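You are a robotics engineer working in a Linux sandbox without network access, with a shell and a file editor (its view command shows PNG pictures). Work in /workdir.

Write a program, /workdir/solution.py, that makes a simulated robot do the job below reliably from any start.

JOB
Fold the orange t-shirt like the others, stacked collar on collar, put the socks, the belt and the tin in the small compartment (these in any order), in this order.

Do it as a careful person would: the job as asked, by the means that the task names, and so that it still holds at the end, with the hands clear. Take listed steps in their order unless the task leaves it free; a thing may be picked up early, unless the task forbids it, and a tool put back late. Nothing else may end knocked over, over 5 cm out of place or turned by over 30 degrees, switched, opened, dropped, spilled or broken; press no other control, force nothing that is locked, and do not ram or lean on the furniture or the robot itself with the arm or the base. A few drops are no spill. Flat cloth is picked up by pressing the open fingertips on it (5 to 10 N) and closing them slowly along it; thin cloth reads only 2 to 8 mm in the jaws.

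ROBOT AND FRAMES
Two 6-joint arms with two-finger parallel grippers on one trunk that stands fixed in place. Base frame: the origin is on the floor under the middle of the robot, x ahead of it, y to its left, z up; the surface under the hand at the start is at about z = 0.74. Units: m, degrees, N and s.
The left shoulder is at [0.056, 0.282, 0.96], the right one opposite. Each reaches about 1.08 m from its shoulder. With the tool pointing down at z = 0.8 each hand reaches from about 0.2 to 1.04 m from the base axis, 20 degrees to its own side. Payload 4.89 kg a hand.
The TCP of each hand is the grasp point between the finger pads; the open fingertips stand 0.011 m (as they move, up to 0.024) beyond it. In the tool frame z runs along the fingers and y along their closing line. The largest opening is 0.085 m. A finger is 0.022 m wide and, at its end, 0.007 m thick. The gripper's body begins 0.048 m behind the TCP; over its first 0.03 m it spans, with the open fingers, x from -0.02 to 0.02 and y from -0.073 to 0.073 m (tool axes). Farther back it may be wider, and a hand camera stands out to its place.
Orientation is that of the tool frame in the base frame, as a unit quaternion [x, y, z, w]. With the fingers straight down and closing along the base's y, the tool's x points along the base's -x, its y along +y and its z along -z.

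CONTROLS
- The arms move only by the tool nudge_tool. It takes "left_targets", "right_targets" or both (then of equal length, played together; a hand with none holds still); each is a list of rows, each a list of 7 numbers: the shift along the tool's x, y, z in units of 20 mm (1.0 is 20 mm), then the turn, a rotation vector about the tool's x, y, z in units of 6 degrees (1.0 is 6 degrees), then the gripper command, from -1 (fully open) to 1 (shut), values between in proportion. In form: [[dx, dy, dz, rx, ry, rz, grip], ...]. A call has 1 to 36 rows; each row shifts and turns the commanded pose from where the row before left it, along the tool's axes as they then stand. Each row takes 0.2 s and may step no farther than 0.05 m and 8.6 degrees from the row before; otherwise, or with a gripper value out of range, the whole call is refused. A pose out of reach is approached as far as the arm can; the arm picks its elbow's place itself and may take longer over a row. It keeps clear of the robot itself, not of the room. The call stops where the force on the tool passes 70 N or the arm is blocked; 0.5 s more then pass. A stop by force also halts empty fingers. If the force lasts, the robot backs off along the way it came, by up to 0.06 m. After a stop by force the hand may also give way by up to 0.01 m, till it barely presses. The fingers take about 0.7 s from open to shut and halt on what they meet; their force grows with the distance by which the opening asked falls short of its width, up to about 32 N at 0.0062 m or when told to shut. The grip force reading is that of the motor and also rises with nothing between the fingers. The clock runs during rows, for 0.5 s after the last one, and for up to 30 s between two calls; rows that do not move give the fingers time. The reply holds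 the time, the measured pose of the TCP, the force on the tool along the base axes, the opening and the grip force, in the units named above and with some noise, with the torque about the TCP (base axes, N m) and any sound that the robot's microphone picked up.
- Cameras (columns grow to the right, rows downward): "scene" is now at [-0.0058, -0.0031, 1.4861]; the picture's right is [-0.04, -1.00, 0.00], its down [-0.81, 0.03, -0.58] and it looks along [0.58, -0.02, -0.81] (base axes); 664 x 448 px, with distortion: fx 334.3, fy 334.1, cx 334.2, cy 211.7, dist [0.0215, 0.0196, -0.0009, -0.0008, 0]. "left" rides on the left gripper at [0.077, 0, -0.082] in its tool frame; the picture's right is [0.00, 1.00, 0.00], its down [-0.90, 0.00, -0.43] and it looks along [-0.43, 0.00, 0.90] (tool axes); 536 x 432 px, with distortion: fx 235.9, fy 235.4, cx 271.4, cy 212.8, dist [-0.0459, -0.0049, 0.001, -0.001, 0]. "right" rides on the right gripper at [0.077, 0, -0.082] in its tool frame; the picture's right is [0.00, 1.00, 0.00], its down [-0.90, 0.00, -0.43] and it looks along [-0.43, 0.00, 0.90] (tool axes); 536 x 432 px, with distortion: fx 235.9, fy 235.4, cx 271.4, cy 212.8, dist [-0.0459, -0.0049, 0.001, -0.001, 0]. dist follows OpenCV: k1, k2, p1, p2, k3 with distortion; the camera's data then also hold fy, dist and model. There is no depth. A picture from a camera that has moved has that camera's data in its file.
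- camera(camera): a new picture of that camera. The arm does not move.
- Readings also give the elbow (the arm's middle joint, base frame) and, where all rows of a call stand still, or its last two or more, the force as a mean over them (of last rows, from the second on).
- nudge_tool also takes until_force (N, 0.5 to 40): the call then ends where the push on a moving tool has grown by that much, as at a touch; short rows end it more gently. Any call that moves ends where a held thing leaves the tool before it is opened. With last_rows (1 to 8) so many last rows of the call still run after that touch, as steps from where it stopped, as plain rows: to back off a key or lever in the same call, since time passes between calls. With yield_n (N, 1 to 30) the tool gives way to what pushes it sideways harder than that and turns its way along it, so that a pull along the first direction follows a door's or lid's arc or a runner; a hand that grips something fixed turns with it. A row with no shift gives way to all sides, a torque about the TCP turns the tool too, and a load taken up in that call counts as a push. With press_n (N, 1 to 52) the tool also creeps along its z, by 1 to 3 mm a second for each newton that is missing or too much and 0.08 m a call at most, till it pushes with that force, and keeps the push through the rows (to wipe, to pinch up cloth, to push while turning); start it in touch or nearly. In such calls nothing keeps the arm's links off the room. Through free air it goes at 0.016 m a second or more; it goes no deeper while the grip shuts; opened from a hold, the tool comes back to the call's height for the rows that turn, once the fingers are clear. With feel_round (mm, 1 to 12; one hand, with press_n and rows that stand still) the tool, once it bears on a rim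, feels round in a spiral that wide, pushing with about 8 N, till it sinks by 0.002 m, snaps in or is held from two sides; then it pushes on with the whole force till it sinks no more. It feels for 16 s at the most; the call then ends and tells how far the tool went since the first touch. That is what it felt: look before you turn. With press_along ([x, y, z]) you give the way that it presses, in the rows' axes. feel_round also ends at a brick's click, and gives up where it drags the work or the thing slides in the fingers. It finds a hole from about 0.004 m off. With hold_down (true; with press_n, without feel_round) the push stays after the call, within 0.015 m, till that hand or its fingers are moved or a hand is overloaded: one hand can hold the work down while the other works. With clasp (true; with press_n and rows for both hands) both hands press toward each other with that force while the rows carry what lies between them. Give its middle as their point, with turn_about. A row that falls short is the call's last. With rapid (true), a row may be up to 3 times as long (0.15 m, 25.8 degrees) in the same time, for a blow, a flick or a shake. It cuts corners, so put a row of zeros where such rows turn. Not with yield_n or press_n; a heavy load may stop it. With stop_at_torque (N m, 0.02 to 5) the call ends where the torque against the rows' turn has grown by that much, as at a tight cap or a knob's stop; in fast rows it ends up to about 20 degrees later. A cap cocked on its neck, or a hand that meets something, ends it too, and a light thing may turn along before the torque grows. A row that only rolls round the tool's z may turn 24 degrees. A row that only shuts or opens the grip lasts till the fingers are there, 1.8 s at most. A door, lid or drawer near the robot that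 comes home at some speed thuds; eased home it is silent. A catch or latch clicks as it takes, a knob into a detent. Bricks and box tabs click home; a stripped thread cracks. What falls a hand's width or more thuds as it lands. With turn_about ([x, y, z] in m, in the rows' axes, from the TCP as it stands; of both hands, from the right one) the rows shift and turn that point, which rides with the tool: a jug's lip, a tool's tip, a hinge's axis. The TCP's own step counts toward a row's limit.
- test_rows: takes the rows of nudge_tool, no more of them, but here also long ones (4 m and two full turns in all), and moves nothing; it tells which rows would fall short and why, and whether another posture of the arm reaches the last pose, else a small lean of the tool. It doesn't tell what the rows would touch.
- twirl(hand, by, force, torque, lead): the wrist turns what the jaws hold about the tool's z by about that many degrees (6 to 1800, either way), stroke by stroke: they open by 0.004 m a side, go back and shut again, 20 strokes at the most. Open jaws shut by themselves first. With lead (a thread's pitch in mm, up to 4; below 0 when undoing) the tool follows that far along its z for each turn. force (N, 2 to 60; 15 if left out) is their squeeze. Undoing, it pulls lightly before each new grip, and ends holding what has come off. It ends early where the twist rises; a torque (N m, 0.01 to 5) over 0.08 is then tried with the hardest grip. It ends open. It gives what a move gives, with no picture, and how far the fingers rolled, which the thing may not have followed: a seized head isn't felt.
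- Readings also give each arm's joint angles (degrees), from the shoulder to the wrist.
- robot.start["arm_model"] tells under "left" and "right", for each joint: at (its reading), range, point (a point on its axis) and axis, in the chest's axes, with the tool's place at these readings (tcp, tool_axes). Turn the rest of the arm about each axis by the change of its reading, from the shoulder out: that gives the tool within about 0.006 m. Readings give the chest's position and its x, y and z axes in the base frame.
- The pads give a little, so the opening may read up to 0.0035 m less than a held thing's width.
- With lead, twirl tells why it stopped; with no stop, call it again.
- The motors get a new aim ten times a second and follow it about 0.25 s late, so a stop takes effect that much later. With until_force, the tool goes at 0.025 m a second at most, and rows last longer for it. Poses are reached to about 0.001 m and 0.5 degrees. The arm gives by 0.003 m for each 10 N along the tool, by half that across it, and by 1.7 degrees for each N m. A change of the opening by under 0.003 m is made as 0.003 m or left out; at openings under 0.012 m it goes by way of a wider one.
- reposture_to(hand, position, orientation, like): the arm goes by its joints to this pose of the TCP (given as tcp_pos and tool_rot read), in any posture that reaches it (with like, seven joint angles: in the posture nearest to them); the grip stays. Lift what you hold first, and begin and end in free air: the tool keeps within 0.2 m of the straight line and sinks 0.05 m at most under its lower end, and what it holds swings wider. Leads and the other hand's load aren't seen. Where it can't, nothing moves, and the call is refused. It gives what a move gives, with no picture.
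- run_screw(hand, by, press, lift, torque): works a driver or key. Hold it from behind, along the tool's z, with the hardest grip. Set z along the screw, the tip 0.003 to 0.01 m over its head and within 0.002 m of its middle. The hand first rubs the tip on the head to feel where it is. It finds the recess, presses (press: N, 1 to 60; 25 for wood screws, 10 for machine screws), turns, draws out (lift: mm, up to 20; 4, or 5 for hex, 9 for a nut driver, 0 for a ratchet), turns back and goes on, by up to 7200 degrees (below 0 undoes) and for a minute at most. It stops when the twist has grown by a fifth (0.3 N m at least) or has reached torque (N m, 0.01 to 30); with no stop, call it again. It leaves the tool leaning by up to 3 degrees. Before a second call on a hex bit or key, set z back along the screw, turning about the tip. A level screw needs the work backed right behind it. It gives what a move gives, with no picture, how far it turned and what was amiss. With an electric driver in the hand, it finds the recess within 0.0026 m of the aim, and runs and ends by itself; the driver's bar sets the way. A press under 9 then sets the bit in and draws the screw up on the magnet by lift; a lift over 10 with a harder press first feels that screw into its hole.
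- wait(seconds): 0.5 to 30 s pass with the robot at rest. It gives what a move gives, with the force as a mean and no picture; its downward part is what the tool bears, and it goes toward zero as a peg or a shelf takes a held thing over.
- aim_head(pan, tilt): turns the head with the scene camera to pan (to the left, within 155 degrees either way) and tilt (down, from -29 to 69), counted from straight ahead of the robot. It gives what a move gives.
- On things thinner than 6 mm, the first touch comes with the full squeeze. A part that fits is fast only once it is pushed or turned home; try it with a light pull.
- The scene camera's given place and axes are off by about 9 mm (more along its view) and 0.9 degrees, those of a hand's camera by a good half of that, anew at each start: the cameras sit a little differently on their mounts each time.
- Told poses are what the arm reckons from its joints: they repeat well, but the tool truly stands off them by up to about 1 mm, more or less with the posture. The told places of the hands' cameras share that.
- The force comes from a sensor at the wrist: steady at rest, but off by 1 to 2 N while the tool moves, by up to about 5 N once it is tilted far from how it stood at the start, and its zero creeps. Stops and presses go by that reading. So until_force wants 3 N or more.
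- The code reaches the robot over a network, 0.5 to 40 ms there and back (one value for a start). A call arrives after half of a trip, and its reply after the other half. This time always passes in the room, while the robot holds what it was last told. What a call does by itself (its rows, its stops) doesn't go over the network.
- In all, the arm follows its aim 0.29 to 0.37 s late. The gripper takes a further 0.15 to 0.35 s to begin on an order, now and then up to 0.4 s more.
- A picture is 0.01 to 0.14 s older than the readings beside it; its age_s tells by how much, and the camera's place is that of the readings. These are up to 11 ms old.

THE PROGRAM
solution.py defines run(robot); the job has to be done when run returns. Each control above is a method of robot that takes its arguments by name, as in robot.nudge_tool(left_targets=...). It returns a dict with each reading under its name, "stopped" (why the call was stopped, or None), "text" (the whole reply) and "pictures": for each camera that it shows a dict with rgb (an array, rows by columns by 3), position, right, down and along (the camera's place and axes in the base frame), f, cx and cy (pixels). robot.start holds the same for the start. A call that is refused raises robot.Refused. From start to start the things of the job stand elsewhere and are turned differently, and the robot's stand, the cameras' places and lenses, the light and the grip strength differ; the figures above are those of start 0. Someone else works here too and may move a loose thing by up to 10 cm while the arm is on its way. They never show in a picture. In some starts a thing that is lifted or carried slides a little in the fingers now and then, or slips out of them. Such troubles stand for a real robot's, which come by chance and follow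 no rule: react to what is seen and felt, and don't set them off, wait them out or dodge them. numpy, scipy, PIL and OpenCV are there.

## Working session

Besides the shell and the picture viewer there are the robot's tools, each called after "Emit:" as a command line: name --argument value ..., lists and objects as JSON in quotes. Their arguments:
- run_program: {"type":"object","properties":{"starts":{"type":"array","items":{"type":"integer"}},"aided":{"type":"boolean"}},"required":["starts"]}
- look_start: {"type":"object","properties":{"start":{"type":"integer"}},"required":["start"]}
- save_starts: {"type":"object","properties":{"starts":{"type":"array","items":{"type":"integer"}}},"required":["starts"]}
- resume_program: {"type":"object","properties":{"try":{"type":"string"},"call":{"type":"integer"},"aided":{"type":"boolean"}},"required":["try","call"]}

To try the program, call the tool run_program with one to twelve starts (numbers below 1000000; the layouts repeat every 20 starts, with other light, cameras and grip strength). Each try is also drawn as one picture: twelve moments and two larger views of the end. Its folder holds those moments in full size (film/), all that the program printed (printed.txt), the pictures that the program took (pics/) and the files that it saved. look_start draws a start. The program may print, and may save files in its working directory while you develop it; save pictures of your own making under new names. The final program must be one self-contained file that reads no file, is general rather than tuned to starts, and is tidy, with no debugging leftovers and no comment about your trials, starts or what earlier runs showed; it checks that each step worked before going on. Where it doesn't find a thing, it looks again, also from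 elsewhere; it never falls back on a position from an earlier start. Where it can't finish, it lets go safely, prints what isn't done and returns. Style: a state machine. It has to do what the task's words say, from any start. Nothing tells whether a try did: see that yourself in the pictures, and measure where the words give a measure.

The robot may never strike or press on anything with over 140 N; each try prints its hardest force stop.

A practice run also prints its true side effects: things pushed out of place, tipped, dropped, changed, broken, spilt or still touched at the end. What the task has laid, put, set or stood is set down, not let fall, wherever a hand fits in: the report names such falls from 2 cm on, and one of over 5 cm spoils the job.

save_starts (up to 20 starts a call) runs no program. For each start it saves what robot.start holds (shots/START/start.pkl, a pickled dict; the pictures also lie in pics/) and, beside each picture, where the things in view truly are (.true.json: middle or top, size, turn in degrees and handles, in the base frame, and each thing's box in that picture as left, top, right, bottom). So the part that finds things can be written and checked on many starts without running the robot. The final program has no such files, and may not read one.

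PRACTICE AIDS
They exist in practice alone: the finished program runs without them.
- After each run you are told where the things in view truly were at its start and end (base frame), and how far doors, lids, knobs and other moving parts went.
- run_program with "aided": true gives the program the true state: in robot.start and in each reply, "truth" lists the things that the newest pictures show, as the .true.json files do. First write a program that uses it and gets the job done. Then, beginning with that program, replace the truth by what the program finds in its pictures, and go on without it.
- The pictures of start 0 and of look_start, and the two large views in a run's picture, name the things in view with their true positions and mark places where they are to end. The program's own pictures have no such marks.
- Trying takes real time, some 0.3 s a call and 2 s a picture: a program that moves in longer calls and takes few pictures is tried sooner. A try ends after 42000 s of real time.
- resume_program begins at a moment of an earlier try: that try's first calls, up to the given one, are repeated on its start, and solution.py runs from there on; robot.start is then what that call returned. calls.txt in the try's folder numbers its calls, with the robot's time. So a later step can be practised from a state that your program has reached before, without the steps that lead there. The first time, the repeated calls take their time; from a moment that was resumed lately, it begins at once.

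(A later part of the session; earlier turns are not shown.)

```bash
cd /workdir/dev; cat job.py
```

```text
# ---------------------------------------------------------------- the job

class State(Enum):
    SURVEY = auto()         # find the box, the pile, the shirt and the free part of the table
    INSPECT = auto()        # see how the shirt lies
    OPEN = auto()           # lift it by two ends and lay it out
    SPREAD = auto()         # lift it by the hem and lay it flat
    FOLD_SIDE = auto()      # fold a side and its sleeve under
    CHECK_SIDE = auto()
    STACK = auto()          # fold the strip in half onto the pile
    CHECK_STACK = auto()
    RESTACK = auto()        # lift a packet that lies a little off by its fold, and lay it again
    UNSTACK = auto()        # take one that came out badly back to the table
    CHECK_ITEMS = auto()    # see what the small compartment holds
    FETCH = auto()          # put the next item in
    DONE = auto()
    STUCK = auto()


# For each state: how often it may be entered, and where to go on after trouble in it.
RULES = {
    State.SURVEY: (3, State.SURVEY),
    State.INSPECT: (30, State.INSPECT),
    State.OPEN: (12, State.INSPECT),
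    State.SPREAD: (12, State.INSPECT),
    State.FOLD_SIDE: (12, State.CHECK_SIDE),
    State.CHECK_SIDE: (18, State.CHECK_SIDE),
    State.STACK: (6, State.CHECK_STACK),
    State.CHECK_STACK: (14, State.CHECK_STACK),
    State.RESTACK: (3, State.CHECK_STACK),
    State.UNSTACK: (2, State.CHECK_STACK),
    State.CHECK_ITEMS: (16, State.CHECK_ITEMS),
    State.FETCH: (12, State.CHECK_ITEMS),
}


class Job:
    def __init__(self, robot):
        self.body = Body(robot)
        self.visits = Counter()
        self.pile = self.box = self.room = self.shirt = self.spine = None
        self.whereabouts = None     # where to look for the shirt
        self.let_go_at = []         # where the two ends lie by which it was last laid out
        self.spreads = 0            # how often it has been spread by the hem since
        self.sun_offset = 0.0       # how far the print's sun lies to the left of the shirt's middle
        self.items, self.boxed = {}, {}
        self.tuck, self.stacked = TUCK, False

    def run(self):
        state, last = State.SURVEY, "it took too many tries"
        while state in RULES:
            if not self.may(state):
                print(f"Giving up at {state.name}: {last}.")
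                state = State.STUCK
                continue
            self.visits[state] += 1
            try:
                state = getattr(self, state.name.lower())()
            except Trouble as trouble:
                state, last = RULES[state][1], str(trouble)
                self.let_go()
        self.finish()

    def may(self, state):
        return self.visits[state] < RULES[state][0]

    def finish(self):
        try:
            self.body.travel(PARKED)
        except Trouble:
            self.let_go()
        faults = [] if self.stacked else ["the shirt does not lie neatly folded on the pile"]
        faults += [f"not in the small compartment: the {name}" for name in ITEMS if name not in self.boxed]
        print("Not done: " + "; ".join(faults) + "." if faults else "Done.")

    def let_go(self):
        """Lowers what the hands still hold, opens them and lifts them clear."""
        body = self.body
        for hand in HANDS:
            try:
                if body.holds(hand):
                    body.follow([{hand: ARMS[hand].leaning(moved(body.at(hand), TABLE + 0.008 - body.at(hand)[2]))}], until_force=4)
            except Trouble:
                pass
        for hand in HANDS:
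            try:
                if body.at(hand)[2] < body.CRUISE - 0.06:
                    gap = np.clip(body.width(hand) + 0.012 * body.holds(hand), 0.03, FULL)
                    body.follow(withdrawal(body.stance([hand]), {hand: np.zeros(2)}, gap))
            except Trouble:
                pass
        try:
            body.travel(PARKED)
        except Trouble:
            pass

    # -- looking

    def on_table(self, xy):
        return (self.room.grid.read(self.room.edge, xy) > -0.02) & ~self.box.covers(xy)

    def sweep(self, shift):
        """Views of the whole table."""
        views = []
        for x, y, z, yaw in ((0.42, 0.2, 1.1, 0), (0.55, 0.12, 1.08, -90), (0.55, 0.26, 1.08, 90), (0.62, 0.25, 1.0, 0)):
            views += self.body.look({h: pose((x + shift, SIDE[h] * (y + shift)), z, SIDE[h] * yaw) for h in HANDS})
        return views

    def look_down(self, xy, z, yaw=0.0):
        """A view of the left hand's camera from straight above a place."""
        return self.body.look({"left": pose(xy + unit(yaw) * 0.077, z, yaw), "right": PARKED["right"]}, ["left"])

    def observe(self):
        """Finds the shirt on the table, from more sides if it isn't wholly in sight or lies in a heap."""
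        views, centre = [], self.whereabouts
        for ahead, apart, yaw in ((0.0, 0.1, -90), (-0.04, 0.12, 0), (0.08, 0.24, -90), (0.2, 0.12, 0)):
            middle = np.clip(centre + [ahead, 0], [0.38, -0.22], [0.75, 0.25])
            views += self.body.look({h: pose(middle + [0, SIDE[h] * apart], 1.06, SIDE[h] * yaw) for h in HANDS})
            shirt = Shirt(views, centre, self.room, self.on_table)
            if shirt.found and not shirt.cut and (shirt.area > Shirt.HEAP or len(views) > 4):
                break
            centre = shirt.centre if shirt.found else centre
        if not shirt.found:
            views += self.sweep(0.05)
            centre = Shirt.find(views, self.on_table)
            if centre is None or not (shirt := Shirt(views, centre, self.room, self.on_table)).found:
                raise Trouble("the shirt is not to be seen")
        self.shirt, self.whereabouts = shirt, shirt.centre
        return shirt

    def find_box(self):
        """Looks at the box again. Returns the views."""
        views = []
        for back, z, yaw in ((0.0, 1.0, 0), (0.1, 1.1, -90), (-0.05, 1.1, 0)):
            views += self.look_down(self.box.slot(0) - [back, 0], z, yaw)
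            if self.box.track(views):
                return views
        raise Trouble("the box is not to be seen")

    def find_items(self, views, centre, reach):
        """The items that views show round a place, away from the shirts."""
        grid = Grid(centre, reach, 0.002)
        allowed = (self.on_table(grid.xy) | self.box.covers(grid.xy) & (self.box.local(grid.xy)[..., 0] > -self.box.depth))
        if self.shirt:
            allowed &= ~self.shirt.covers(grid.xy)
        found = {name: Item.find(name, views, grid, allowed) for name in ITEMS}
        return {name: item for name, item in found.items() if item}

    def within_reach(self, grips, spare=-0.01):
        return margin(stepped([{**PARKED, **grips}] * 2), self.room) > spare

    def take(self, grips, thick=0.002, enough=0.0027):
        """Pinches the shirt, if it still lies there, and makes sure of the hold."""
        if not self.within_reach(grips):
            raise Trouble("the hands cannot get at the shirt")
        views = self.body.look({**PARKED, **lifted(grips, 0.1)}, list(grips))
        if min(self.shirt.still_at(view, q[:2]) for view, q in zip(views, grips.values())) < 0.25:
            raise Trouble("the shirt has been moved")
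        self.body.pinch(grips, thick, enough, PRESS)

    # -- the states; each returns the next

    def survey(self):
        views = self.sweep(0.05 * (self.visits[State.SURVEY] - 1))
        balance(views)
        place = Pile.find(views)
        if place is None:
            raise Trouble("the pile of shirts is not to be seen")
        views += self.look_down(place - [0.045, 0], 1.06)
        calibrate(views)
        self.pile, self.room = Pile(views, place), Room(views)
        self.box = Box(views, self.pile)
        if self.box.contrast < Box.FAINT:
            raise Trouble("the box is not to be seen")
        self.whereabouts = Shirt.find(views, self.on_table)
        if self.whereabouts is None or not (shirt := Shirt(views, self.whereabouts, self.room, self.on_table)).found:
            raise Trouble("the shirt is not to be seen")
        self.shirt = shirt
        self.room.furnish(shirt, self.box)
        self.body.room = self.room
        self.items = self.find_items(views, self.box.far, (0.4, 0.45))
        return self.assess()

    def inspect(self):
        self.observe()
        return self.assess()

    def assess(self):
        """What the shirt needs next, as it lies unfolded."""
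        shirt = self.shirt
        corners = shirt.hem()
        if corners is None:
            return State.OPEN
        if shirt.sun is None:
            return State.SPREAD
        tail = corners.mean(0)
        neck = shirt.neck(heading(shirt.sun - tail))
        yaw = heading(neck - tail)
        back, self.sun_offset = (shirt.sun - neck) @ turned(yaw)
        self.spine = Spine(shirt, neck + unit(yaw) * back, yaw)
        waist = np.median((self.spine.extents[1] + self.spine.extents[-1])[:12])
        short = max(WIDTH - waist, LENGTH - norm(neck - tail), CHEST + back)
        askew = abs(nearest(heading(corners[1] - corners[0]) + 90 - yaw, 0))
        leeway = 1 + 0.5 * max(0, self.spreads - 1)
        return State.FOLD_SIDE if short < 0.018 * leeway and askew < 7 * leeway and -40 < yaw < 55 else State.SPREAD

    def open(self):
        body, shirt = self.body, self.shirt
        choices = (end_grips(ends, shirt.centre) for ends in shirt.ends(self.let_go_at))
        grips = next((grips for grips in choices if self.within_reach(grips, 0.005)), None)
        if grips is None:
            raise Trouble("the shirt shows no ends to take it by")
        places = [plan_sleeve_lay(self.room, backward) for backward in (False, True)]
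        self.take(grips, 0.004, 0.002)
        raised = reachable(lifted(grips, 0.05, 0.0))
        slack, taut = (pair(np.clip(shirt.centre, [0.42, -0.15], [0.55, 0.15]), 0, span, TABLE + 0.35)
                       for span in (np.clip(bearings(grips)[2] - 0.02, 0.18, SLEEVE_SPAN), SLEEVE_SPAN))
        body.carry([raised] + swing(raised, slack))
        body.carry([taut], until_force=4)
        shown = body.stance()
        backward = shows_print(body.view("scene"), *(q[:3] for q in shown.values())) < 0.002
        self.whereabouts, yaw = places[int(backward)]
        lay = sleeve_lay(self.whereabouts, yaw, backward, bearings(shown)[2] - 0.004)
        body.carry(swing(shown, lay[0]) + lay[:1])
        body.set_down(lay[1:])
        self.let_go_at, self.spreads = [q[:2] for q in lay[2].values()], 0
        return State.INSPECT

    def spread(self):
        body, corners = self.body, self.shirt.hem()
        up = heading(corners[1] - corners[0]) + 90
        swapped = abs(nearest(up, 0)) > 112
        repeat = self.spreads % 2 == 1 and abs(nearest(up, 0)) < 45
        grips, twists = hem_grips(corners, swapped, 0.03 * repeat)      # further in, a turned corner can fall open
        if not self.within_reach(grips):
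            return State.OPEN
        middle, facing, span = bearings(grips)
        taut = span + np.clip(WIDTH - norm(corners[1] - corners[0]), 0.0, 0.02)
        centre, lay = plan_hem_lay(self.room, swapped == (self.shirt.sun is not None), twists, taut)
        self.take(grips)
        high = pair(middle + unit(up) * 0.2, facing, span, TABLE + 0.4, twists, unit(up) * 15)
        self.whereabouts = centre
        body.carry([reachable(lifted(grips, 0.04, 0.0)), high] + swing(high, lay[0]) + lay[:1] * 2)
        body.set_down(lay[1:])
        self.spreads += 1
        return State.INSPECT

    def unfolded(self):
        """The sides that still stick out."""
        return [side for side in (1, -1) if self.spine.extents[side].max() > max(FOLD_LINE) + 0.035]

    def fold_side(self):
        body, sides = self.body, self.unfolded()
        shoulder, hem = self.spine.fold_ends(sides[0])
        (grips, up, down), _ = best_side_fold(self.room, shoulder, hem, sides[0], FOLD_DRAG[2 - len(sides)])
        self.take(grips)
        body.carry(up, 0.035)
        body.set_down(down, 0.035)
        return State.CHECK_SIDE

    def check_side(self):
        shirt, yaw = self.observe(), self.spine.yaw
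        if shirt.sun is None:
            return self.assess()
        self.spine = spine = Spine(shirt, shirt.sun - self.sun_offset * unit(yaw + 90), yaw)
        sides = self.unfolded()
        if spine.length < LENGTH - 0.05 or len(sides) == 2:
            return self.assess()
        if sides:
            tail, chest = (spine.place(along, sides[0] * share * (line - spine.edge(-sides[0], along)))
                           for along, line, share in ((spine.bottom, FOLD_LINE[1], 1.0), (0.0, FOLD_LINE[0] + 0.005, 0.6)))
            self.spine = Spine.through(shirt, tail, chest)
            return State.FOLD_SIDE if self.unfolded() else State.STACK
        self.spine = Spine.through(shirt, spine.middle(spine.bottom), spine.middle(0.0))
        return State.STACK

    def stack(self):
        body, spine = self.body, self.spine
        self.find_box()
        upper = (spine.length + OVERLAP) / 2
        grips = half_grips(self.room, spine.middle(spine.top - upper), spine.yaw, spine.width(spine.top - upper))
        middle, facing, span = bearings(grips)
        lay = half_lay(self.pile, span, upper - HALF_GAP / 2, self.tuck)
        raised = pair(middle, facing, span - self.tuck, lay[0]["left"][2], (-90, 90))
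        self.take(grips, 0.005, 0.004)
        body.carry([raised] + swing(raised, lay[0]) + lay[:1] * 2, 0.04)
        body.set_down(lay[1:], 0.03)
        return State.CHECK_STACK

    def check_stack(self):
        self.find_box()
        pile = self.pile
        views = [view for side in (1, -1)
                 for view in self.look_down(pile.centre + side * 0.12 * unit(pile.yaw + 90), 1.05, pile.yaw - 90 * side)]
        packet = Shirt(views, pile.centre, self.room, lambda xy: self.box.covers(xy, 0.06), pile.top + 0.01, 0.25)
        if not packet.found:
            return State.CHECK_SIDE
        self.shirt = packet
        rim = (packet.ring - pile.centre) @ turned(pile.yaw)
        size = np.array([pile.length, pile.width])
        excess = np.ptp(rim, axis=0) - size
        misfit = np.abs([rim.min(0) + size / 2, rim.max(0) - size / 2, excess]).max()
        self.stacked = misfit < 0.025 and packet.sun is not None
        if misfit > 0.022 and np.abs(excess).max() < 0.06 and packet.sun is not None and self.may(State.RESTACK):
            self.tuck = np.clip(self.tuck + excess[1] - 0.005, 0.0, 0.055)
            return State.RESTACK
        if (misfit > 0.04 or packet.sun is None) and self.may(State.UNSTACK):
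            return State.UNSTACK
        return State.CHECK_ITEMS

    def restack(self):
        body, spine = self.body, Spine(self.shirt, self.shirt.centre, self.pile.yaw)
        along = spine.bottom + 0.008
        grips = half_grips(self.room, spine.middle(along), spine.yaw, spine.width(along), 0.05, self.pile.top, (0, 12, 22, 30))
        if not self.within_reach(grips):
            raise Trouble("the hands cannot get at the fold")
        lay = half_lay(self.pile, bearings(grips)[2], spine.length - 0.033, self.tuck)
        body.travel(lay[-1])
        body.pinch(grips, 0.016, 0.004, 3)
        body.carry(lay[2::-1] + lay[:1] * 2, 0.04)
        body.set_down(lay[1:], 0.03)
        return State.CHECK_STACK

    def unstack(self):
        pile, way = self.pile, unit(self.pile.yaw)
        neck = pile.centre + way * (self.shirt.reach(pile.centre, way) - HEM_INSET[0])
        grip = grip_at("left", neck, pile.yaw, z=pile.top)
        self.take({"left": grip}, 0.002, 0.002)
        self.body.set_down(trail(grip, self.whereabouts, self.spine.yaw))
        return State.INSPECT

    def check_items(self):
        seen = self.find_items(self.find_box(), self.box.slot(0), (0.2, 0.25))
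        self.items.update(seen)
        self.boxed = {name: item for name, item in seen.items() if self.box.holds(item.centre)}
        return State.DONE if len(self.boxed) == len(ITEMS) else State.FETCH

    def fetch(self):
        body, box = self.body, self.box
        name = next(name for name in ITEMS if name not in self.boxed)
        seen = {}
        if name in self.items:
            place = self.items[name].centre
            seen = self.find_items(self.look_down(place, 0.96), place, (0.2, 0.2))
        if name not in seen:
            self.items.pop(name, None)
            self.items.update(self.find_items(self.sweep(0.02 * (self.visits[State.FETCH] % 4)), (0.62, 0.1), (0.45, 0.7)))
            raise Trouble(f"the {name} was not where it had been")
        self.items.update(seen)
        item = seen.pop(name)
        grip = item_grip(item, seen.values(), box)
        again = self.find_items(body.look({"left": moved(grip, 0.09)}), item.centre, (0.12, 0.12)).get(name)
        if not again or norm(again.centre - item.centre) > 0.012:
            raise Trouble(f"the {name} has been moved")
        body.follow([{"left": moved(grip, rise)} for rise in (0.05, 0.032)])
        if not body.follow([{"left": grip}], until_force=5):
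            raise Trouble(f"the fingers met something beside the {name}")
        body.follow([{"left": moved(grip, gap=0.0)}])
        held = body.width("left")
        if held < 0.015:
            body.follow([{"left": grip}])
            raise Trouble(f"the fingers missed the {name}")
        up = moved(grip, CARRY, gap=0.0)
        u, v = box.local(item.centre)
        beside = ARMS["left"].leaning(moved(up, shift=unit(box.yaw) * max(0.0, -box.depth / 2 - u)))
        slot = grip_at("left", box.free_slot(self.boxed.values()), box.yaw, 0.0, grip[2])
        way = [{"left": q} for q in (up, beside, moved(slot, CARRY))]
        body.follow(way, 0.04)
        body.follow([{"left": moved(slot, -0.004)}], until_force=4)
        if body.at("left")[2] > slot[2] + 0.02:
            body.follow(way[::-1], 0.04)
            raise Trouble(f"the {name} met the rim")
        body.follow(withdrawal(body.stance(["left"]), {"left": np.zeros(2)}, held + 0.012))
        return State.CHECK_ITEMS


def run(robot):
    Job(robot).run()
```

```bash
cd /workdir/dev; cat moves.py; cat var.py; cat mk.sh mkd.sh
```

```text
# ---------------------------------------------------------------- ways to move cloth

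PINCH, PRESS = 0.036, 7             # opening before a pinch (m), and the push on the cloth (N)
LENGTH, WIDTH, CHEST = 0.41, 0.322, 0.123   # the flat shirt's body, and from its neck to the print's sun
SLEEVE_SPAN = 0.38                  # between the hands, when they hold it by the sleeves' ends
HEM_INSET = 0.018, 0.02             # a pinch at a hem corner: in from the hem, in from the side
FOLD_LINE = 0.075, 0.079            # a side fold's distance from the middle: at the shoulder, at the hem
FOLD_RISE, FOLD_TILT, FOLD_DRAG = 0.18, 20, (0.02, 0.007)
HALF_INSET, HALF_GAP = 0.015, 0.07  # the pinch for the half fold: in from the strip's edges, and its opening
OVERLAP = 0.012                     # how much longer the strip's upper half is than its lower one
TUCK = 0.035                        # how much closer together the hands hold the strip while it hangs
FLARE = 1.2                         # degrees to lay it askew, as the side folded first opens more while it hangs
CARRY = 0.044                       # how high an item is lifted: just over the box's rim
GATHER = 0.015                      # how much of the cloth's length a pinch takes up on either side


def lifted(stance, rise, gap=None):
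    return {hand: moved(q, rise, gap=gap) for hand, q in stance.items()}


def backed(stance, rise):
    """A stance drawn back along the fingers."""
    return {hand: moved(q, rise, -rise * np.tan(np.radians(q[4:6]))) for hand, q in stance.items()}


def reachable(stance):
    return {hand: ARMS[hand].leaning(q) for hand, q in stance.items()}


def grip_at(hand, xy, yaw, gap=PINCH, z=TABLE, lean=(0.0, 0.0)):
    """A pose for a pinch; it leans only across the jaws, so that both fingertips touch."""
    return ARMS[hand].leaning(ARMS[hand].unwound(pose(xy, z, yaw, lean, gap)), unit(yaw))


def pair(middle, facing, span, z, twists=(0, 0), lean=(0.0, 0.0)):
    """Both hands side by side, shut; each is turned from the way they face by its twist."""
    outward = {hand: SIDE[hand] * unit(facing + 90) for hand in HANDS}
    return reachable({hand: pose(middle + outward[hand] * span / 2, z, facing + twist, lean - outward[hand] * splay(span))
                      for hand, twist in zip(HANDS, twists)})


def bearings(stance):
    """The middle between the hands, the way they face and their distance."""
    left, right = (stance[hand][:2] for hand in HANDS)
    return (left + right) / 2, nearest(heading(left - right) - 90, 0), norm(left - right)


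def swing(start, goal):
    """Stances that lead both hands from one stance to another, the line between them turning evenly."""
    (m0, f0, s0), (m1, f1, s1) = bearings(start), bearings(goal)
    path = []
    for k in np.linspace(0, 1, 3 + int(abs(f1 - f0) / 25))[1:-1]:
        stance = {hand: start[hand] + k * (goal[hand] - start[hand]) for hand in HANDS}
        for hand, q in stance.items():
            q[:2] = m0 + k * (m1 - m0) + SIDE[hand] * (s0 + k * (s1 - s0)) / 2 * unit(f0 + k * (f1 - f0) + 90)
        path.append(reachable(stance))
    return path + [goal]


def withdrawal(stance, away, gap=0.03, unlean=0.0):
    """Opens the fingers and draws them out of what they held, upward and each hand its own way."""
    path = [lifted(stance, 0.0, gap)]
    for rise, out, part in ((0.004, 0.004, 0), (0.015, 0.015, 0), (0.045, 0.03, 0.5), (0.085, 0.03, 1)):
        keep = np.r_[np.ones(4), np.full(2, 1 - unlean * part), 1]
        path.append(reachable({hand: moved(q, rise, away[hand] * out, gap) * keep for hand, q in stance.items()}))
    return path


def end_grips(ends, centre):
    """Pinches on two corners that stick out of a heap, the jaws closing toward its middle."""
    ends = sorted(ends, key=lambda end: -end[0][1])
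    facing = heading(ends[0][0] - ends[1][0]) - 90
    grips = {}
    for hand, (tip, way) in zip(HANDS, ends):
        out = (tip - centre) / norm(tip - centre)
        grips[hand] = grip_at(hand, tip - 0.021 * (way + out) / norm(way + out), nearest(heading(out) - 90, facing, 180), 0.034)
    return grips


def sleeve_lay(centre, yaw, backward, span=SLEEVE_SPAN):
    """From hanging by the sleeves to lying with the collar toward yaw, and away."""
    facing = nearest(yaw + 180 * backward, 0)
    path = [pair(centre + unit(yaw) * along, facing, span - slack, TABLE + high)
            for along, high, slack in ((-0.16, 0.33, 0.01), (-0.15, 0.29, 0.0), (0.13, 0.015, 0.0))]
    return path + withdrawal(path[-1], {hand: 0.7 * SIDE[hand] * unit(facing + 90) for hand in HANDS}, 0.04)


def hem_grips(corners, swapped=False, inward=0.0):
    """Pinches on the hem, near its corners, the jaws closing across it; and the hands' twists."""
    way = heading(corners[1] - corners[0])
    points = corners + np.outer([1, -1], unit(way)) * (HEM_INSET[1] + inward) + unit(way + 90) * HEM_INSET[0]
    left, right = points[::-1] if swapped else points
    facing = nearest(heading(left - right) - 90, 0)
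    twists = (90, 90) if facing < -50 else (-90, -90) if facing > 50 else (-90, 90)
    return {hand: grip_at(hand, xy, facing + twist) for hand, xy, twist in zip(HANDS, (left, right), twists)}, twists


def hem_lay(centre, yaw, backward, twists, span):
    """From hanging by the hem to lying with the collar toward yaw, and away; the collar lands first."""
    facing, way = nearest(yaw + 180 * backward, 0), unit(yaw)
    path = [pair(centre + way * along, facing, span, TABLE + high, twists, way * lean)
            for along, high, lean in ((0.24, 0.45, 25), (0.22, 0.39, 25), (-0.14, 0.04, 15), (-0.19, 0.01, 10))]
    return path + withdrawal(path[-1], dict.fromkeys(HANDS, -0.5 * way))


def side_fold(shoulder, hem, side, far, drag):
    """Pinches on a fold line, the way up and inward till the flap hangs, and the way back that lays it under."""
    yaw = heading(shoulder - hem)
    out = unit(yaw + 90 * side)
    grips = {hand: grip_at(hand, shoulder if hand == far else hem, yaw) for hand in HANDS}

    def stance(rise, inward, tilt=0.0):
        return reachable({hand: moved(q, rise, unit(yaw) * (0.002 if hand == far else -0.002) - out * (GATHER + inward), 0.0)
                          - pose((0, 0), 0, 0, out * tilt * FOLD_TILT) for hand, q in grips.items()})

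    up = [stance(0.03, 0.012), stance(0.6 * FOLD_RISE, 0.42 * FOLD_RISE)] + [stance(FOLD_RISE, 0.8 * FOLD_RISE)] * 3
    down = [stance(0.5 * FOLD_RISE, 0.35 * FOLD_RISE, 0.4), stance(0.03, 0.012 - drag, 0.8), stance(0.012, -drag, 1.0)]
    return grips, up, down + withdrawal(down[-1], dict.fromkeys(HANDS, out), 0.028, 0.6)


def half_grips(room, middle, yaw, width, gap=HALF_GAP, z=TABLE, backs=(0,)):
    """Pinches on both edges of the strip, the jaws closing along it; the hands lean only to keep clear."""
    span, way, left = max(width - 2 * HALF_INSET, 0.12), unit(yaw), unit(yaw + 90)
    choices = [{hand: grip_at(hand, middle + SIDE[hand] * span / 2 * left, yaw - 90 * SIDE[hand], gap, z,
                              left * (lean - SIDE[hand] * splay(span)) - way * back) for hand in HANDS}
               for back in backs for lean in (0, 8, -8, 16, -16)]
    return max(choices, key=lambda grips: min(0.01, margin(stepped([grips, lifted(grips, 0.02), grips]), room)))


def splay(span):
    """How far (degrees) hands this close together lean apart."""
    return max(0.0, 200 * (0.15 - span))


def half_lay(pile, span, hang, tuck):
    """From hanging double over the pile's collar to lying on it, and away.

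    The side folds open while it hangs; the hands are closer together by tuck till its ends have landed."""
    yaw, end = pile.yaw - FLARE, 0.027 - pile.length / 2
    way, left = unit(yaw), unit(yaw + 90)

    def lay(lean, apart):
        centre = pile.centre - way * 0.00022 * lean - left * 0.001      # fingers that point back lay it further back

        def stance(along, high, part, closer=0.0):
            both = pair(centre + way * along, yaw, span - closer, pile.top + high, (-90, 90), way * lean * part)
            return reachable({**both, "right": both["right"] + pose((0, 0), 0, 0, left * apart * part)})

        path = [stance(0.125, hang + 0.05, 0, tuck), stance(0.11, hang + 0.005, 0, tuck),
                stance(end + 0.02, 0.04, 0.8), stance(end, 0.016, 1)]
        away = {hand: -way * (0.25 + np.tan(np.radians(q[4:6] @ way))) for hand, q in path[-1].items()}
        return path + withdrawal(path[-1], away)[:-1] + [lifted(stance(0.05, 0.11, 0), 0.0, 0.03)]

    choices = [lay(lean, apart) for apart in (0, 8, 16, 24) for lean in (15, 0, -12, -22, -32)]
    return max(choices, key=lambda path: min(0.012, margin(stepped(path))) - 0.001 * max(0, abs(path[3]["left"][4:6] @ left) - 8))


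def trail(grip, centre, yaw):
    """From the left hand's pinch on the pile up, across, and down so that the cloth trails out on the table."""
    def stance(xy, high):
        return reachable({"left": pose(xy, TABLE + high, grip[3])})

    path = [stance(grip, 0.12), stance(grip[:2] - 0.08 * unit(yaw), 0.53), stance(centre - 0.12 * unit(yaw), 0.53),
            stance(centre - 0.16 * unit(yaw), 0.42), stance(centre + 0.2 * unit(yaw), 0.015)]
    return path + withdrawal(path[-1], {"left": unit(yaw) / 2})


def item_grip(item, others, box):
    """The left hand's pose round an item: the jaws along its length if it has one, clear of its neighbours."""
    yaws = item.yaw - 90 + np.arange(0, 360, 180 if item.length > 1.3 * item.width else 15)
    grips = [grip_at("left", item.centre, yaw, min(item.length + 0.024, FULL), TABLE + 0.008) for yaw in yaws]

    def merit(q):
        tips = q[:2] + np.outer([1, -1], unit(q[3] + 90)) * (q[6] / 2 + 0.005)
        gaps = [norm(tips - other.centre).min() - other.length / 2 for other in others]
        gaps += [reach for reach in (0.0, 0.005, 0.01, 0.015, 0.02) if box.covers(tips, reach).any()]
        return min(gaps + [0.025, ARMS["left"].slack(q)[0] + 0.017]) - 0.00004 * abs(q[3] - box.yaw) - 0.0005 * norm(q[4:6])
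    return max(grips, key=merit)


# ---------------------------------------------------------------- where to lay it

def footprint(*half):
    """Points all over a shape that is the same on both sides, given by the corners of one."""
    corners = np.vstack([half, np.array(half)[::-1] * [1, -1]])
    rim = np.vstack([np.linspace(a, b, int(norm(b - a) / 0.02) + 1, endpoint=False)
                     for a, b in zip(corners, np.roll(corners, -1, 0))])
    return np.vstack([rim, rim[::2] / 2])


BY_SLEEVES = footprint((-0.18, 0.18), (0.08, 0.17), (0.1, 0.21), (0.14, 0.21))
BY_HEM = footprint((-0.23, 0.165), (0.04, 0.16), (0.05, 0.19), (0.15, 0.19), (0.19, 0.155), (0.22, 0.06))


def strain(room, *paths):
    """How awkward paths are: 0 when the hands stay fairly upright and well clear of all limits."""
    worst = 0.0
    for path in paths:
        rows = stepped(path[:1] + path, 0.08, 25)
        lean = max(norm(r[:, 4:6]).max() for r in rows.values())
        worst = max(worst, 3 * max(0.0, 0.012 - margin(rows, room)) + 0.0005 * max(0.0, lean - 27))
    return worst


def best_place(room, shape, yaws, cost):
    """The centre and the heading at which a shape lies most clear of things, less what that costs the arms."""
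    options = []
    for yaw in yaws:
        for x in np.arange(0.36, 0.8, 0.02):
            spots = np.c_[np.full(71, x), np.linspace(-0.35, 0.35, 71)]
            clear = room.room_for_cloth(spots[:, None] + shape @ turned(yaw).T)
            options.append((min(clear.max(), 0.025) + 0.1 * clear.max(), spots[clear.argmax()], yaw))
    best = (-np.inf, None, None)
    for clear, centre, yaw in sorted(options, key=lambda option: -option[0])[:120]:
        if clear > best[0]:
            best = max(best, (clear - cost(centre, yaw), centre, yaw), key=lambda option: option[0])
    return best[1:]


CROSSWISE = [side * yaw for side in (1, -1) for yaw in (75, 82, 90, 98)]


def best_side_fold(room, shoulder, hem, side, drag):
    """The side fold with the handier of the two arms at the shoulder, and its strain."""
    folds = [side_fold(shoulder, hem, side, far, drag) for far in HANDS]
    costs = [strain(room, [grips] + up + down) + 0.0008 * max(norm(q[4:6]) for q in grips.values()) for grips, up, down in folds]
    return folds[np.argmin(costs)], min(costs)


def plan_sleeve_lay(room, backward):
    def cost(centre, yaw):
        corners = centre + np.array([[-0.15, 0.15], [-0.15, -0.15]]) @ turned(yaw).T
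        turning = 0.0 if backward else 0.0003 * max(0, abs(yaw) - 30)
        return strain(room, sleeve_lay(centre, yaw, backward), [hem_grips(corners)[0]]) + turning
    return best_place(room, BY_SLEEVES, CROSSWISE if backward else range(-90, 91, 10), cost)


def plan_hem_lay(room, backward, twists, span):
    def cost(centre, yaw):
        total = strain(room, hem_lay(centre, yaw, backward, twists, span))
        if backward:
            return total
        total += strain(room, [half_grips(room, centre - 0.025 * unit(yaw), yaw, sum(FOLD_LINE))])
        for side in (1, -1):
            shoulder, hem = centre + np.array([[0.175, side * FOLD_LINE[0]], [-0.2, side * FOLD_LINE[1]]]) @ turned(yaw).T
            total += best_side_fold(room, shoulder, hem, side, FOLD_DRAG[0])[1] / 2
        return total
    centre, yaw = best_place(room, BY_HEM, CROSSWISE if backward else range(-30, 46, 5), cost)
    return centre, hem_lay(centre, yaw, backward, twists, span)

_V = {112: (.02, .035), 113: (.035, .05), 114: (.05, .02), 115: (.035, .035), 116: (.02, .05), 117: (.035, .02), 118: (.05, .035), 119: (.035, .0),
      120: (.05, .05), 121: (.02, .02), 122: (.035, .05), 129: (.05, .035)}
if START in _V:
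    TUCK = _V[START][0]
    _cs = Job.check_stack
    def _check(s):
        r = _cs(s)
        if r in (State.CHECK_SIDE, State.STUCK): return State.DONE
        _side = s.pile
        s.body.look({"left": pose(_side.centre - 0.13 * unit(_side.yaw + 90), 0.865, _side.yaw + 90, unit(_side.yaw + 90) * 25), "right": pose((0.5, -0.45), 1.06, 0, gap=FULL)}, ["left"])
        if s.visits[State.RESTACK] == 0:
            s.tuck = _V[START][1]; return State.RESTACK
        return State.DONE
    Job.check_stack = _check
    Job.finish = _finish
REAL_CAP = 6000
#!/bin/bash
cat "$@" > /workdir/solution.py && python3 -m py_compile /workdir/solution.py && date
#!/bin/bash
cd /workdir/dev; ./mk.sh arm.py eye.py things.py cloth.py body.py moves.py job.py dev.py var.py
```

```bash
cd /workdir/dev; cat body.py cloth.py
```

```text
# ---------------------------------------------------------------- the robot

class Trouble(Exception):
    """A step did not go as planned."""


class Slip(Trouble):
    """What a hand held has left it; rest is the part of the path that was still to go."""

    def __init__(self, rest):
        super().__init__("something slipped out of the fingers")
        self.rest = rest


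PARKED = {hand: pose((0.45, 0.3 * SIDE[hand]), 1.06, 0, gap=FULL) for hand in HANDS}


class Body:
    """Moves the two arms through poses, and takes pictures."""
    CRUISE = TABLE + 0.17

    def __init__(self, robot):
        self.robot, self.reading = robot, robot.start
        self.cameras = {name: Camera() for name in HANDS + ("scene",)}
        self.gaps = {hand: self.width(hand) for hand in HANDS}
        self.room = None

    def call(self, control, **arguments):
        try:
            reply = getattr(self.robot, control)(**arguments)
        except self.robot.Refused as refusal:
            raise Trouble(f"a move was refused: {refusal}") from refusal
        if "left_tcp_pos" in reply:
            self.reading = reply
        return reply

    def width(self, hand):
        return self.reading[f"{hand}_grip_width"]

    def force(self, hand):
        return np.array(self.reading[f"{hand}_wrist_force"], float)

    def frame(self, hand):
        axes = Rotation.from_quat(self.reading[f"{hand}_tool_rot"]).as_matrix()
        return np.array(self.reading[f"{hand}_tcp_pos"], float), axes

    def at(self, hand):
        tcp, axes = self.frame(hand)
        way = axes[:, 2]
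        lean = unit(heading(way)) * np.degrees(np.arccos(np.clip(-way[2], -1, 1)))
        upright = Rotation.from_rotvec([-lean[1], lean[0], 0], degrees=True).apply(-axes[:, 0])
        tip = tcp + TIP * way
        return ARMS[hand].unwound(pose(tip, tip[2], heading(upright), lean, self.gaps[hand]))

    def stance(self, hands=HANDS):
        return {hand: self.at(hand) for hand in hands}

    def holds(self, hand):
        return self.gaps[hand] == 0 and self.width(hand) > 0.0012

    def targets(self, hand, poses):
        """Poses as the rows of nudge_tool; the first starts where a pressing arm was told to be."""
        places, axes = frames(poses)
        tcp, now = self.frame(hand)
        tcp += now[:, 2] * 0.0003 * max(0.0, -self.force(hand) @ now[:, 2] - 2)
        axes = np.concatenate([[now], axes])
        shifts = np.einsum("nij,ni->nj", axes[:-1], np.diff(np.vstack([tcp, places]), axis=0))
        turns = Rotation.from_matrix(axes[:-1].transpose(0, 2, 1) @ axes[1:]).as_rotvec(degrees=True)
        return np.c_[shifts / 0.02, turns / 6, np.clip(1 - 2 * poses[:, 6] / FULL, -1, 1)].tolist()

    def follow(self, path, step=0.045, turn=7.5, **options):
        """Goes through the stances of a path. Returns whether it got to the end with nothing in the way."""
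        rows = stepped([self.stance(path[0])] + path, step, turn)
        for first in range(0, len(next(iter(rows.values()))), 36):
            part = {hand: r[first:first + 36] for hand, r in rows.items()}
            reply = self.call("nudge_tool", **{f"{h}_targets": self.targets(h, r) for h, r in part.items()}, **options)
            self.gaps.update({hand: r[-1, 6] for hand, r in part.items()})
            stopped = reply.get("stopped") or ""
            if "left the tool" in stopped:
                reached = first + np.argmin(sum(norm(r[:, :3] - self.at(hand)[:3]) for hand, r in part.items()))
                raise Slip([dict(zip(rows, stance)) for stance in zip(*rows.values())][reached:])
            if stopped and "until_force" in options:
                return False
            if stopped:
                raise Trouble(stopped)
            if any(norm(self.at(hand)[:3] - r[-1, :3]) > 0.025 for hand, r in part.items()):
                raise Trouble("an arm fell short")
        return True

    def carry(self, path, step=0.045, **options):
        """Follows a path with cloth, and goes on if a pinch gives way, so that the cloth still comes to lie."""
        try:
            self.follow(path, step, **options)
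        except Slip as slip:
            self.carry(slip.rest, step, **options)

    def set_down(self, path, step=0.045):
        """Follows a path that lays cloth down and, once that has come to rest, the part that lets it go."""
        shut = [stance for stance in path if stance["left"][6] == 0]
        self.carry(shut, step)
        self.follow(path[len(shut):])

    def travel(self, goals):
        """Takes empty hands to poses: together where the arms stay clear, else in turn."""
        there = {**self.stance(), **goals}
        here = {hand: moved(self.at(hand), gap=there[hand][6]) for hand in HANDS}
        start, end = ({h: ARMS[h].leaning(moved(q, max(0.0, self.CRUISE - q[2]))) for h, q in s.items()}
                      for s in (here, there))
        vias = [[], *([{**start, h: end[h]}] for h in HANDS), [PARKED],
                *([{**start, h: PARKED[h]}, {**end, h: PARKED[h]}] for h in HANDS)]
        routes = [[there]] + [[start, *via, end, there] for via in vias]
        need = min(0.02, *(margin(stepped([s, s]), self.room) for s in (here, there))) - 0.004
        route = max(routes, key=lambda r: min(need, margin(stepped([here] + r, 0.03, 10), self.room)))
        self.gaps.update({hand: q[6] for hand, q in here.items()})
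        self.follow(route, 0.07, 16, rapid=True)

    def view(self, camera):
        return View(self.call("camera", camera=camera)["pictures"][camera], self.cameras[camera])

    def look(self, stance, hands=None):
        """Pictures from a stance, with the fingers wide open."""
        hands = hands or list(stance)
        self.travel({hand: ARMS[hand].leaning(moved(q, gap=FULL)) for hand, q in stance.items()})
        if min(self.width(hand) for hand in hands) < FULL - 0.004:
            self.call("wait", seconds=0.5)
        return [self.view(hand) for hand in hands]

    def pinch(self, grips, thick, enough, push):
        """Presses the open fingertips on cloth and shuts them; a hand that catches too little tries again, harder."""
        thin = grips
        for press, rises in ((push, (0.04, 0.016, 0, 0)), (push + 3, (0, 0.006, 0))):
            if thin:
                self.follow([backed(lifted(thin, thick + 0.004), rise) for rise in rises])
                self.follow([lifted(thin, thick + rise) for rise in (0.001, -0.001, -0.001)] + [lifted(thin, thick - 0.001, 0.0)],
                            press_n=press)
                thin = {hand: q for hand, q in thin.items() if self.width(hand) < enough}
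        if not all(self.holds(hand) for hand in grips):
            raise Trouble("a pinch did not hold the cloth")


# ---------------------------------------------------------------- the shirt

class Shirt:
    """The orange shirt as it lies: its outline, and the sun of its print where that shows."""
    HEAP = 0.045            # it covers less of the table than this (m2) when it lies in a heap

    def __init__(self, views, centre, room, allowed, z=TABLE + 0.003, reach=0.42):
        self.grid = grid = Grid(centre, (reach, reach), 0.002)
        self.z = z
        plans = [v.plan(grid, z) for v in views]
        self.image, seen = mosaic(views, grid, z)
        seen &= allowed(grid.xy)
        core = largest(opened(is_orange(self.image) & seen, 2))
        self.found = core.sum() * grid.cell ** 2 > 0.008
        if not self.found:
            return
        whole, known = seen.copy(), np.zeros(grid.shape, bool)
        for view, (image, valid) in zip(views, plans):
            red, blue = tint(image, 0.6)
            if (core & valid).sum() > 300 and (level := np.median((red - blue)[core & valid])) > 0.5:
                hidden = room.hides(view, grid.xy, z)
                cloth = (red - blue > 0.38 * level) & (~hidden | grown(is_orange(image), 2)) | ~valid
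                whole &= ndimage.binary_fill_holes(closed(cloth | hidden, 1) & seen)
                known |= ndimage.binary_fill_holes(closed(cloth, 1) & seen) & valid
        cloth = opened(whole & known, 2)
        sun = grid.xy[largest(opened(is_yellow(self.image) & largest(closed(cloth, 18)), 1))]
        self.sun = sun.mean(0) if len(sun) * grid.cell ** 2 > 0.0004 else None
        self.mask = ndimage.binary_fill_holes(largest(cloth if self.sun is None else cloth | self.print_in(cloth)))
        self.found = self.mask.sum() > core.sum() / 2
        if not self.found:
            return
        self.cut = (grown(self.mask, 2) & ~np.any([valid for _, valid in plans], 0)).any()
        self.area = self.mask.sum() * grid.cell ** 2
        self.centre = grid.xy[self.mask].mean(0)
        ring = outline(grid, self.mask)
        walk = np.r_[0, np.cumsum(norm(np.diff(ring, axis=0)))]
        ring = np.stack([np.interp(np.arange(0, walk[-1], 0.002), walk, c) for c in ring.T], 1)
        self.ring = ndimage.gaussian_filter1d(ring, 1.0, axis=0, mode="wrap")

    def print_in(self, cloth):
        """The gap in the cloth beside the sun: the print's pale band, which a fold may bring to the edge."""
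        away = norm(self.grid.xy - self.sun)
        hull = np.zeros(self.grid.shape, np.uint8)
        cv2.fillConvexPoly(hull, cv2.convexHull(np.argwhere(cloth & (away < 0.135))[:, ::-1]), 1)
        gaps, _ = ndimage.label(opened((hull > 0) & ~cloth, 2))
        return grown(np.isin(gaps, gaps[(gaps > 0) & (away < 0.045)]), 2) & (hull > 0)

    @staticmethod
    def find(views, allowed):
        """Roughly where the shirt is, or None."""
        grid = Grid((0.62, 0.05), (0.45, 0.75), 0.005)
        image, seen = mosaic(views, grid, TABLE + 0.01)
        cloth = largest(opened(is_orange(image) & seen & allowed(grid.xy), 1))
        return grid.xy[cloth].mean(0) if cloth.sum() * grid.cell ** 2 > 0.008 else None

    def covers(self, xy):
        return self.grid.read(np.float32(self.mask), xy) > 0.5

    def still_at(self, view, xy):
        """The share of the cloth round a place that a new view shows where it was."""
        grid = Grid(xy, (0.05, 0.05), 0.004)
        image, valid = view.plan(grid, self.z)
        now, before = is_orange(image) & valid, self.covers(grid.xy) & valid
        return (now & before).sum() / max((now | before).sum(), 1)

    def corners(self, span, least):
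        """Indices of the outline's convex corners, and the turn (degrees) at each point of it."""
        ahead, behind = np.roll(self.ring, -span, 0) - self.ring, self.ring - np.roll(self.ring, span, 0)
        turn = np.degrees(np.arctan2(behind[:, 0] * ahead[:, 1] - behind[:, 1] * ahead[:, 0], (ahead * behind).sum(1)))
        return np.flatnonzero((turn == ndimage.maximum_filter1d(turn, span + 1, mode="wrap")) & (turn > least)), turn

    def stretch(self, start, stop):
        return self.ring[np.arange(start, stop) % len(self.ring)]

    def hem(self):
        """The hem's two corners, the left one first as seen from the hem toward the collar, or None."""
        picks = self.corners(20, 42)[0] if self.area > self.HEAP else []
        best, least = None, 1.0
        for i, j in ((i, j) for i in picks for j in picks if 0.23 < norm(self.ring[j] - self.ring[i]) < 0.345):
            a, b = self.tip(i), self.tip(j)
            axes = turned(heading(b - a))
            edge = (self.stretch(i + 10, i + (j - i) % len(self.ring) - 10) - a) @ axes
            first, second = (self.stretch(i - 70, i - 10) - a) @ axes, (self.stretch(j + 10, j + 70) - b) @ axes
            cost = np.abs(edge[:, 1]).mean() / 0.04 + abs(norm(b - a) - 0.31) / 0.2
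            cost += (np.abs(first[:, 0]).mean() + np.abs(second[:, 0]).mean()) / 0.08
            if self.sun is not None:
                across, up = (self.sun - (a + b) / 2) @ axes
                cost += abs(across) / 0.2 + max(0.0, 0.22 - up) / 0.06
            if cost < least:
                best, least = np.array([a, b]), cost
        return best

    def tip(self, k):
        """A corner as the meeting of the edges beside it, as far as that lies near the cloth."""
        sides = self.stretch(k - 40, k - 12), self.stretch(k + 13, k + 41)
        normals = np.array([np.linalg.eigh(np.cov(s.T))[1][:, 0] for s in sides])
        if abs(np.linalg.det(normals)) < 0.6:
            return self.ring[k]
        beyond = np.linalg.solve(normals, [n @ s.mean(0) for n, s in zip(normals, sides)]) - self.ring[k]
        return self.ring[k] + beyond * min(1.0, 0.011 / max(norm(beyond), 1e-6))

    def ends(self, tried):
        """Pairs of sharp corners to lift it by, the best first; each corner with the way it points.

        Of a heap they are those farthest apart, else the ends of one edge; a pair that has been tried comes last."""
        picks, turn = self.corners(10, 35)
        sharp = np.minimum(turn, 75) + np.minimum(self.corners(20, 35)[1], 80)
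        ways = {k: self.ring[k] - (self.stretch(k - 14, k - 13)[0] + self.stretch(k + 14, k + 15)[0]) / 2 for k in picks}

        def merit(pair):
            ends, steps = self.ring[pair], abs(pair[1] - pair[0])
            apart, edge = norm(ends[1] - ends[0]), 0.002 * min(steps, len(self.ring) - steps)
            old = sum(any(norm(end - place) < 0.08 for place in tried) for end in ends)
            if self.area < self.HEAP:
                return apart + 0.0004 * np.minimum(turn[pair], 75).sum() - (old == 2)
            return min(apart, 0.27, 0.65 - apart) - 0.3 * (edge - apart) + 0.0012 * sharp[pair].sum() - (0, 0.03, 1)[old]
        pairs = sorted(([i, j] for i in picks for j in picks if i < j), key=merit, reverse=True)
        return [[(self.ring[k], ways[k] / norm(ways[k])) for k in pair] for pair in pairs]

    def reach(self, start, way):
        """How far the cloth extends from a point within it."""
        steps = np.arange(0, 0.5, 0.001)
        inside = self.grid.read(ndimage.gaussian_filter(np.float32(self.mask), 1.0), start + steps[:, None] * way)
        return crossing(steps, inside, 0.5) or 0.0

    def extents(self, origin, yaw, side, stations):
        """How far the cloth extends to one side of a line, at stations along it."""
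        return np.array([self.reach(origin + u * unit(yaw), side * unit(yaw + 90)) for u in stations])

    def neck(self, yaw):
        """The middle of the top edge, found by the symmetry of the collar and the shoulders."""
        sun, axes = self.sun, turned(yaw)
        u, v = ((self.ring - sun) @ axes).T
        lanes = np.arange(-0.11, 0.1101, 0.002)
        top = np.array([u[np.abs(v - lane) < 0.002].max(initial=0.0) for lane in lanes])
        offsets = np.arange(-0.07, 0.0701, 0.002)
        costs = []
        for shift in np.arange(-0.03, 0.0301, 0.001):
            odd = np.interp(shift + offsets, lanes, top) - np.interp(shift - offsets, lanes, top)
            slope = odd @ offsets / (offsets @ offsets)
            costs.append((np.mean((odd - slope * offsets) ** 2) + (0.1 * shift) ** 2, shift))
        shift = min(costs)[1]
        return sun + axes @ [top[np.abs(lanes - shift) < 0.012].mean(), shift]


def straight(stations, values):
    """A line through values that pays no heed to a few strays: its coefficients, slope first."""
    return least_squares(lambda c: np.polyval(c, stations) - values, [0.0, np.median(values)],
                         loss="soft_l1", f_scale=0.002).x


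class Spine:
    """The middle line of the shirt, face up, and its sides' distances from it."""

    def __init__(self, shirt, origin, yaw):
        self.shirt, self.origin, self.yaw = shirt, origin, yaw
        self.top, self.bottom = shirt.reach(origin, unit(yaw)), -shirt.reach(origin, -unit(yaw))
        self.length = self.top - self.bottom
        self.stations = np.linspace(self.bottom + 0.03, self.top - 0.035, 24)
        self.extents = {side: shirt.extents(origin, yaw, side, self.stations) for side in (1, -1)}
        self.edges = {side: straight(self.stations, self.extents[side]) for side in (1, -1)}

    @staticmethod
    def through(shirt, tail, origin):
        return Spine(shirt, origin, heading(origin - tail))

    def place(self, along, across=0.0):
        return self.origin + turned(self.yaw) @ [along, across]

    def edge(self, side, along):
        return np.polyval(self.edges[side], along)

    def width(self, along):
        return self.edge(1, along) + self.edge(-1, along)

    def middle(self, along):
        """The place halfway between the two sides."""
        return self.place(along, (self.edge(1, along) - self.edge(-1, along)) / 2)

    def fold_ends(self, side):
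        """Where to pinch for a side fold: at the shoulder, and at the hem."""
        shoulder, hem = self.place(self.top - 0.024, side * FOLD_LINE[0]), self.place(self.bottom, side * FOLD_LINE[1])
        middle, way = (shoulder + hem) / 2, (shoulder - hem) / norm(shoulder - hem)
        ahead = min(norm(shoulder - middle), self.shirt.reach(middle, way) - 0.016)
        return middle + way * ahead, middle - way * (self.shirt.reach(middle, -way) - HEM_INSET[0])


def shows_print(view, left, right):
    """How much (m2) of the shirt that hangs between two points shows a colour other than its own."""
    across, drop = np.meshgrid(np.linspace(0.0, 1.0, 120), np.linspace(0.0, 0.18, 60))
    points = left + across[..., None] * (right - left)
    uv = view.pixels(points[..., :2], points[..., 2:] - drop[..., None])
    red, blue = tint(cv2.remap(view.rgb, uv[..., 0], uv[..., 1], cv2.INTER_LINEAR), 0.8)
    warmth = (red - blue) / max(np.percentile(red - blue, 75), 0.3)
    within = ndimage.binary_closing(np.pad(warmth > 0.55, ((0, 0), (30, 30))), np.ones((1, 57)))[:, 30:-30]
    return opened((warmth < 0.35) & within & (np.abs(across - 0.5) < 0.35), 2).mean() * norm(right - left) * 0.18
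```

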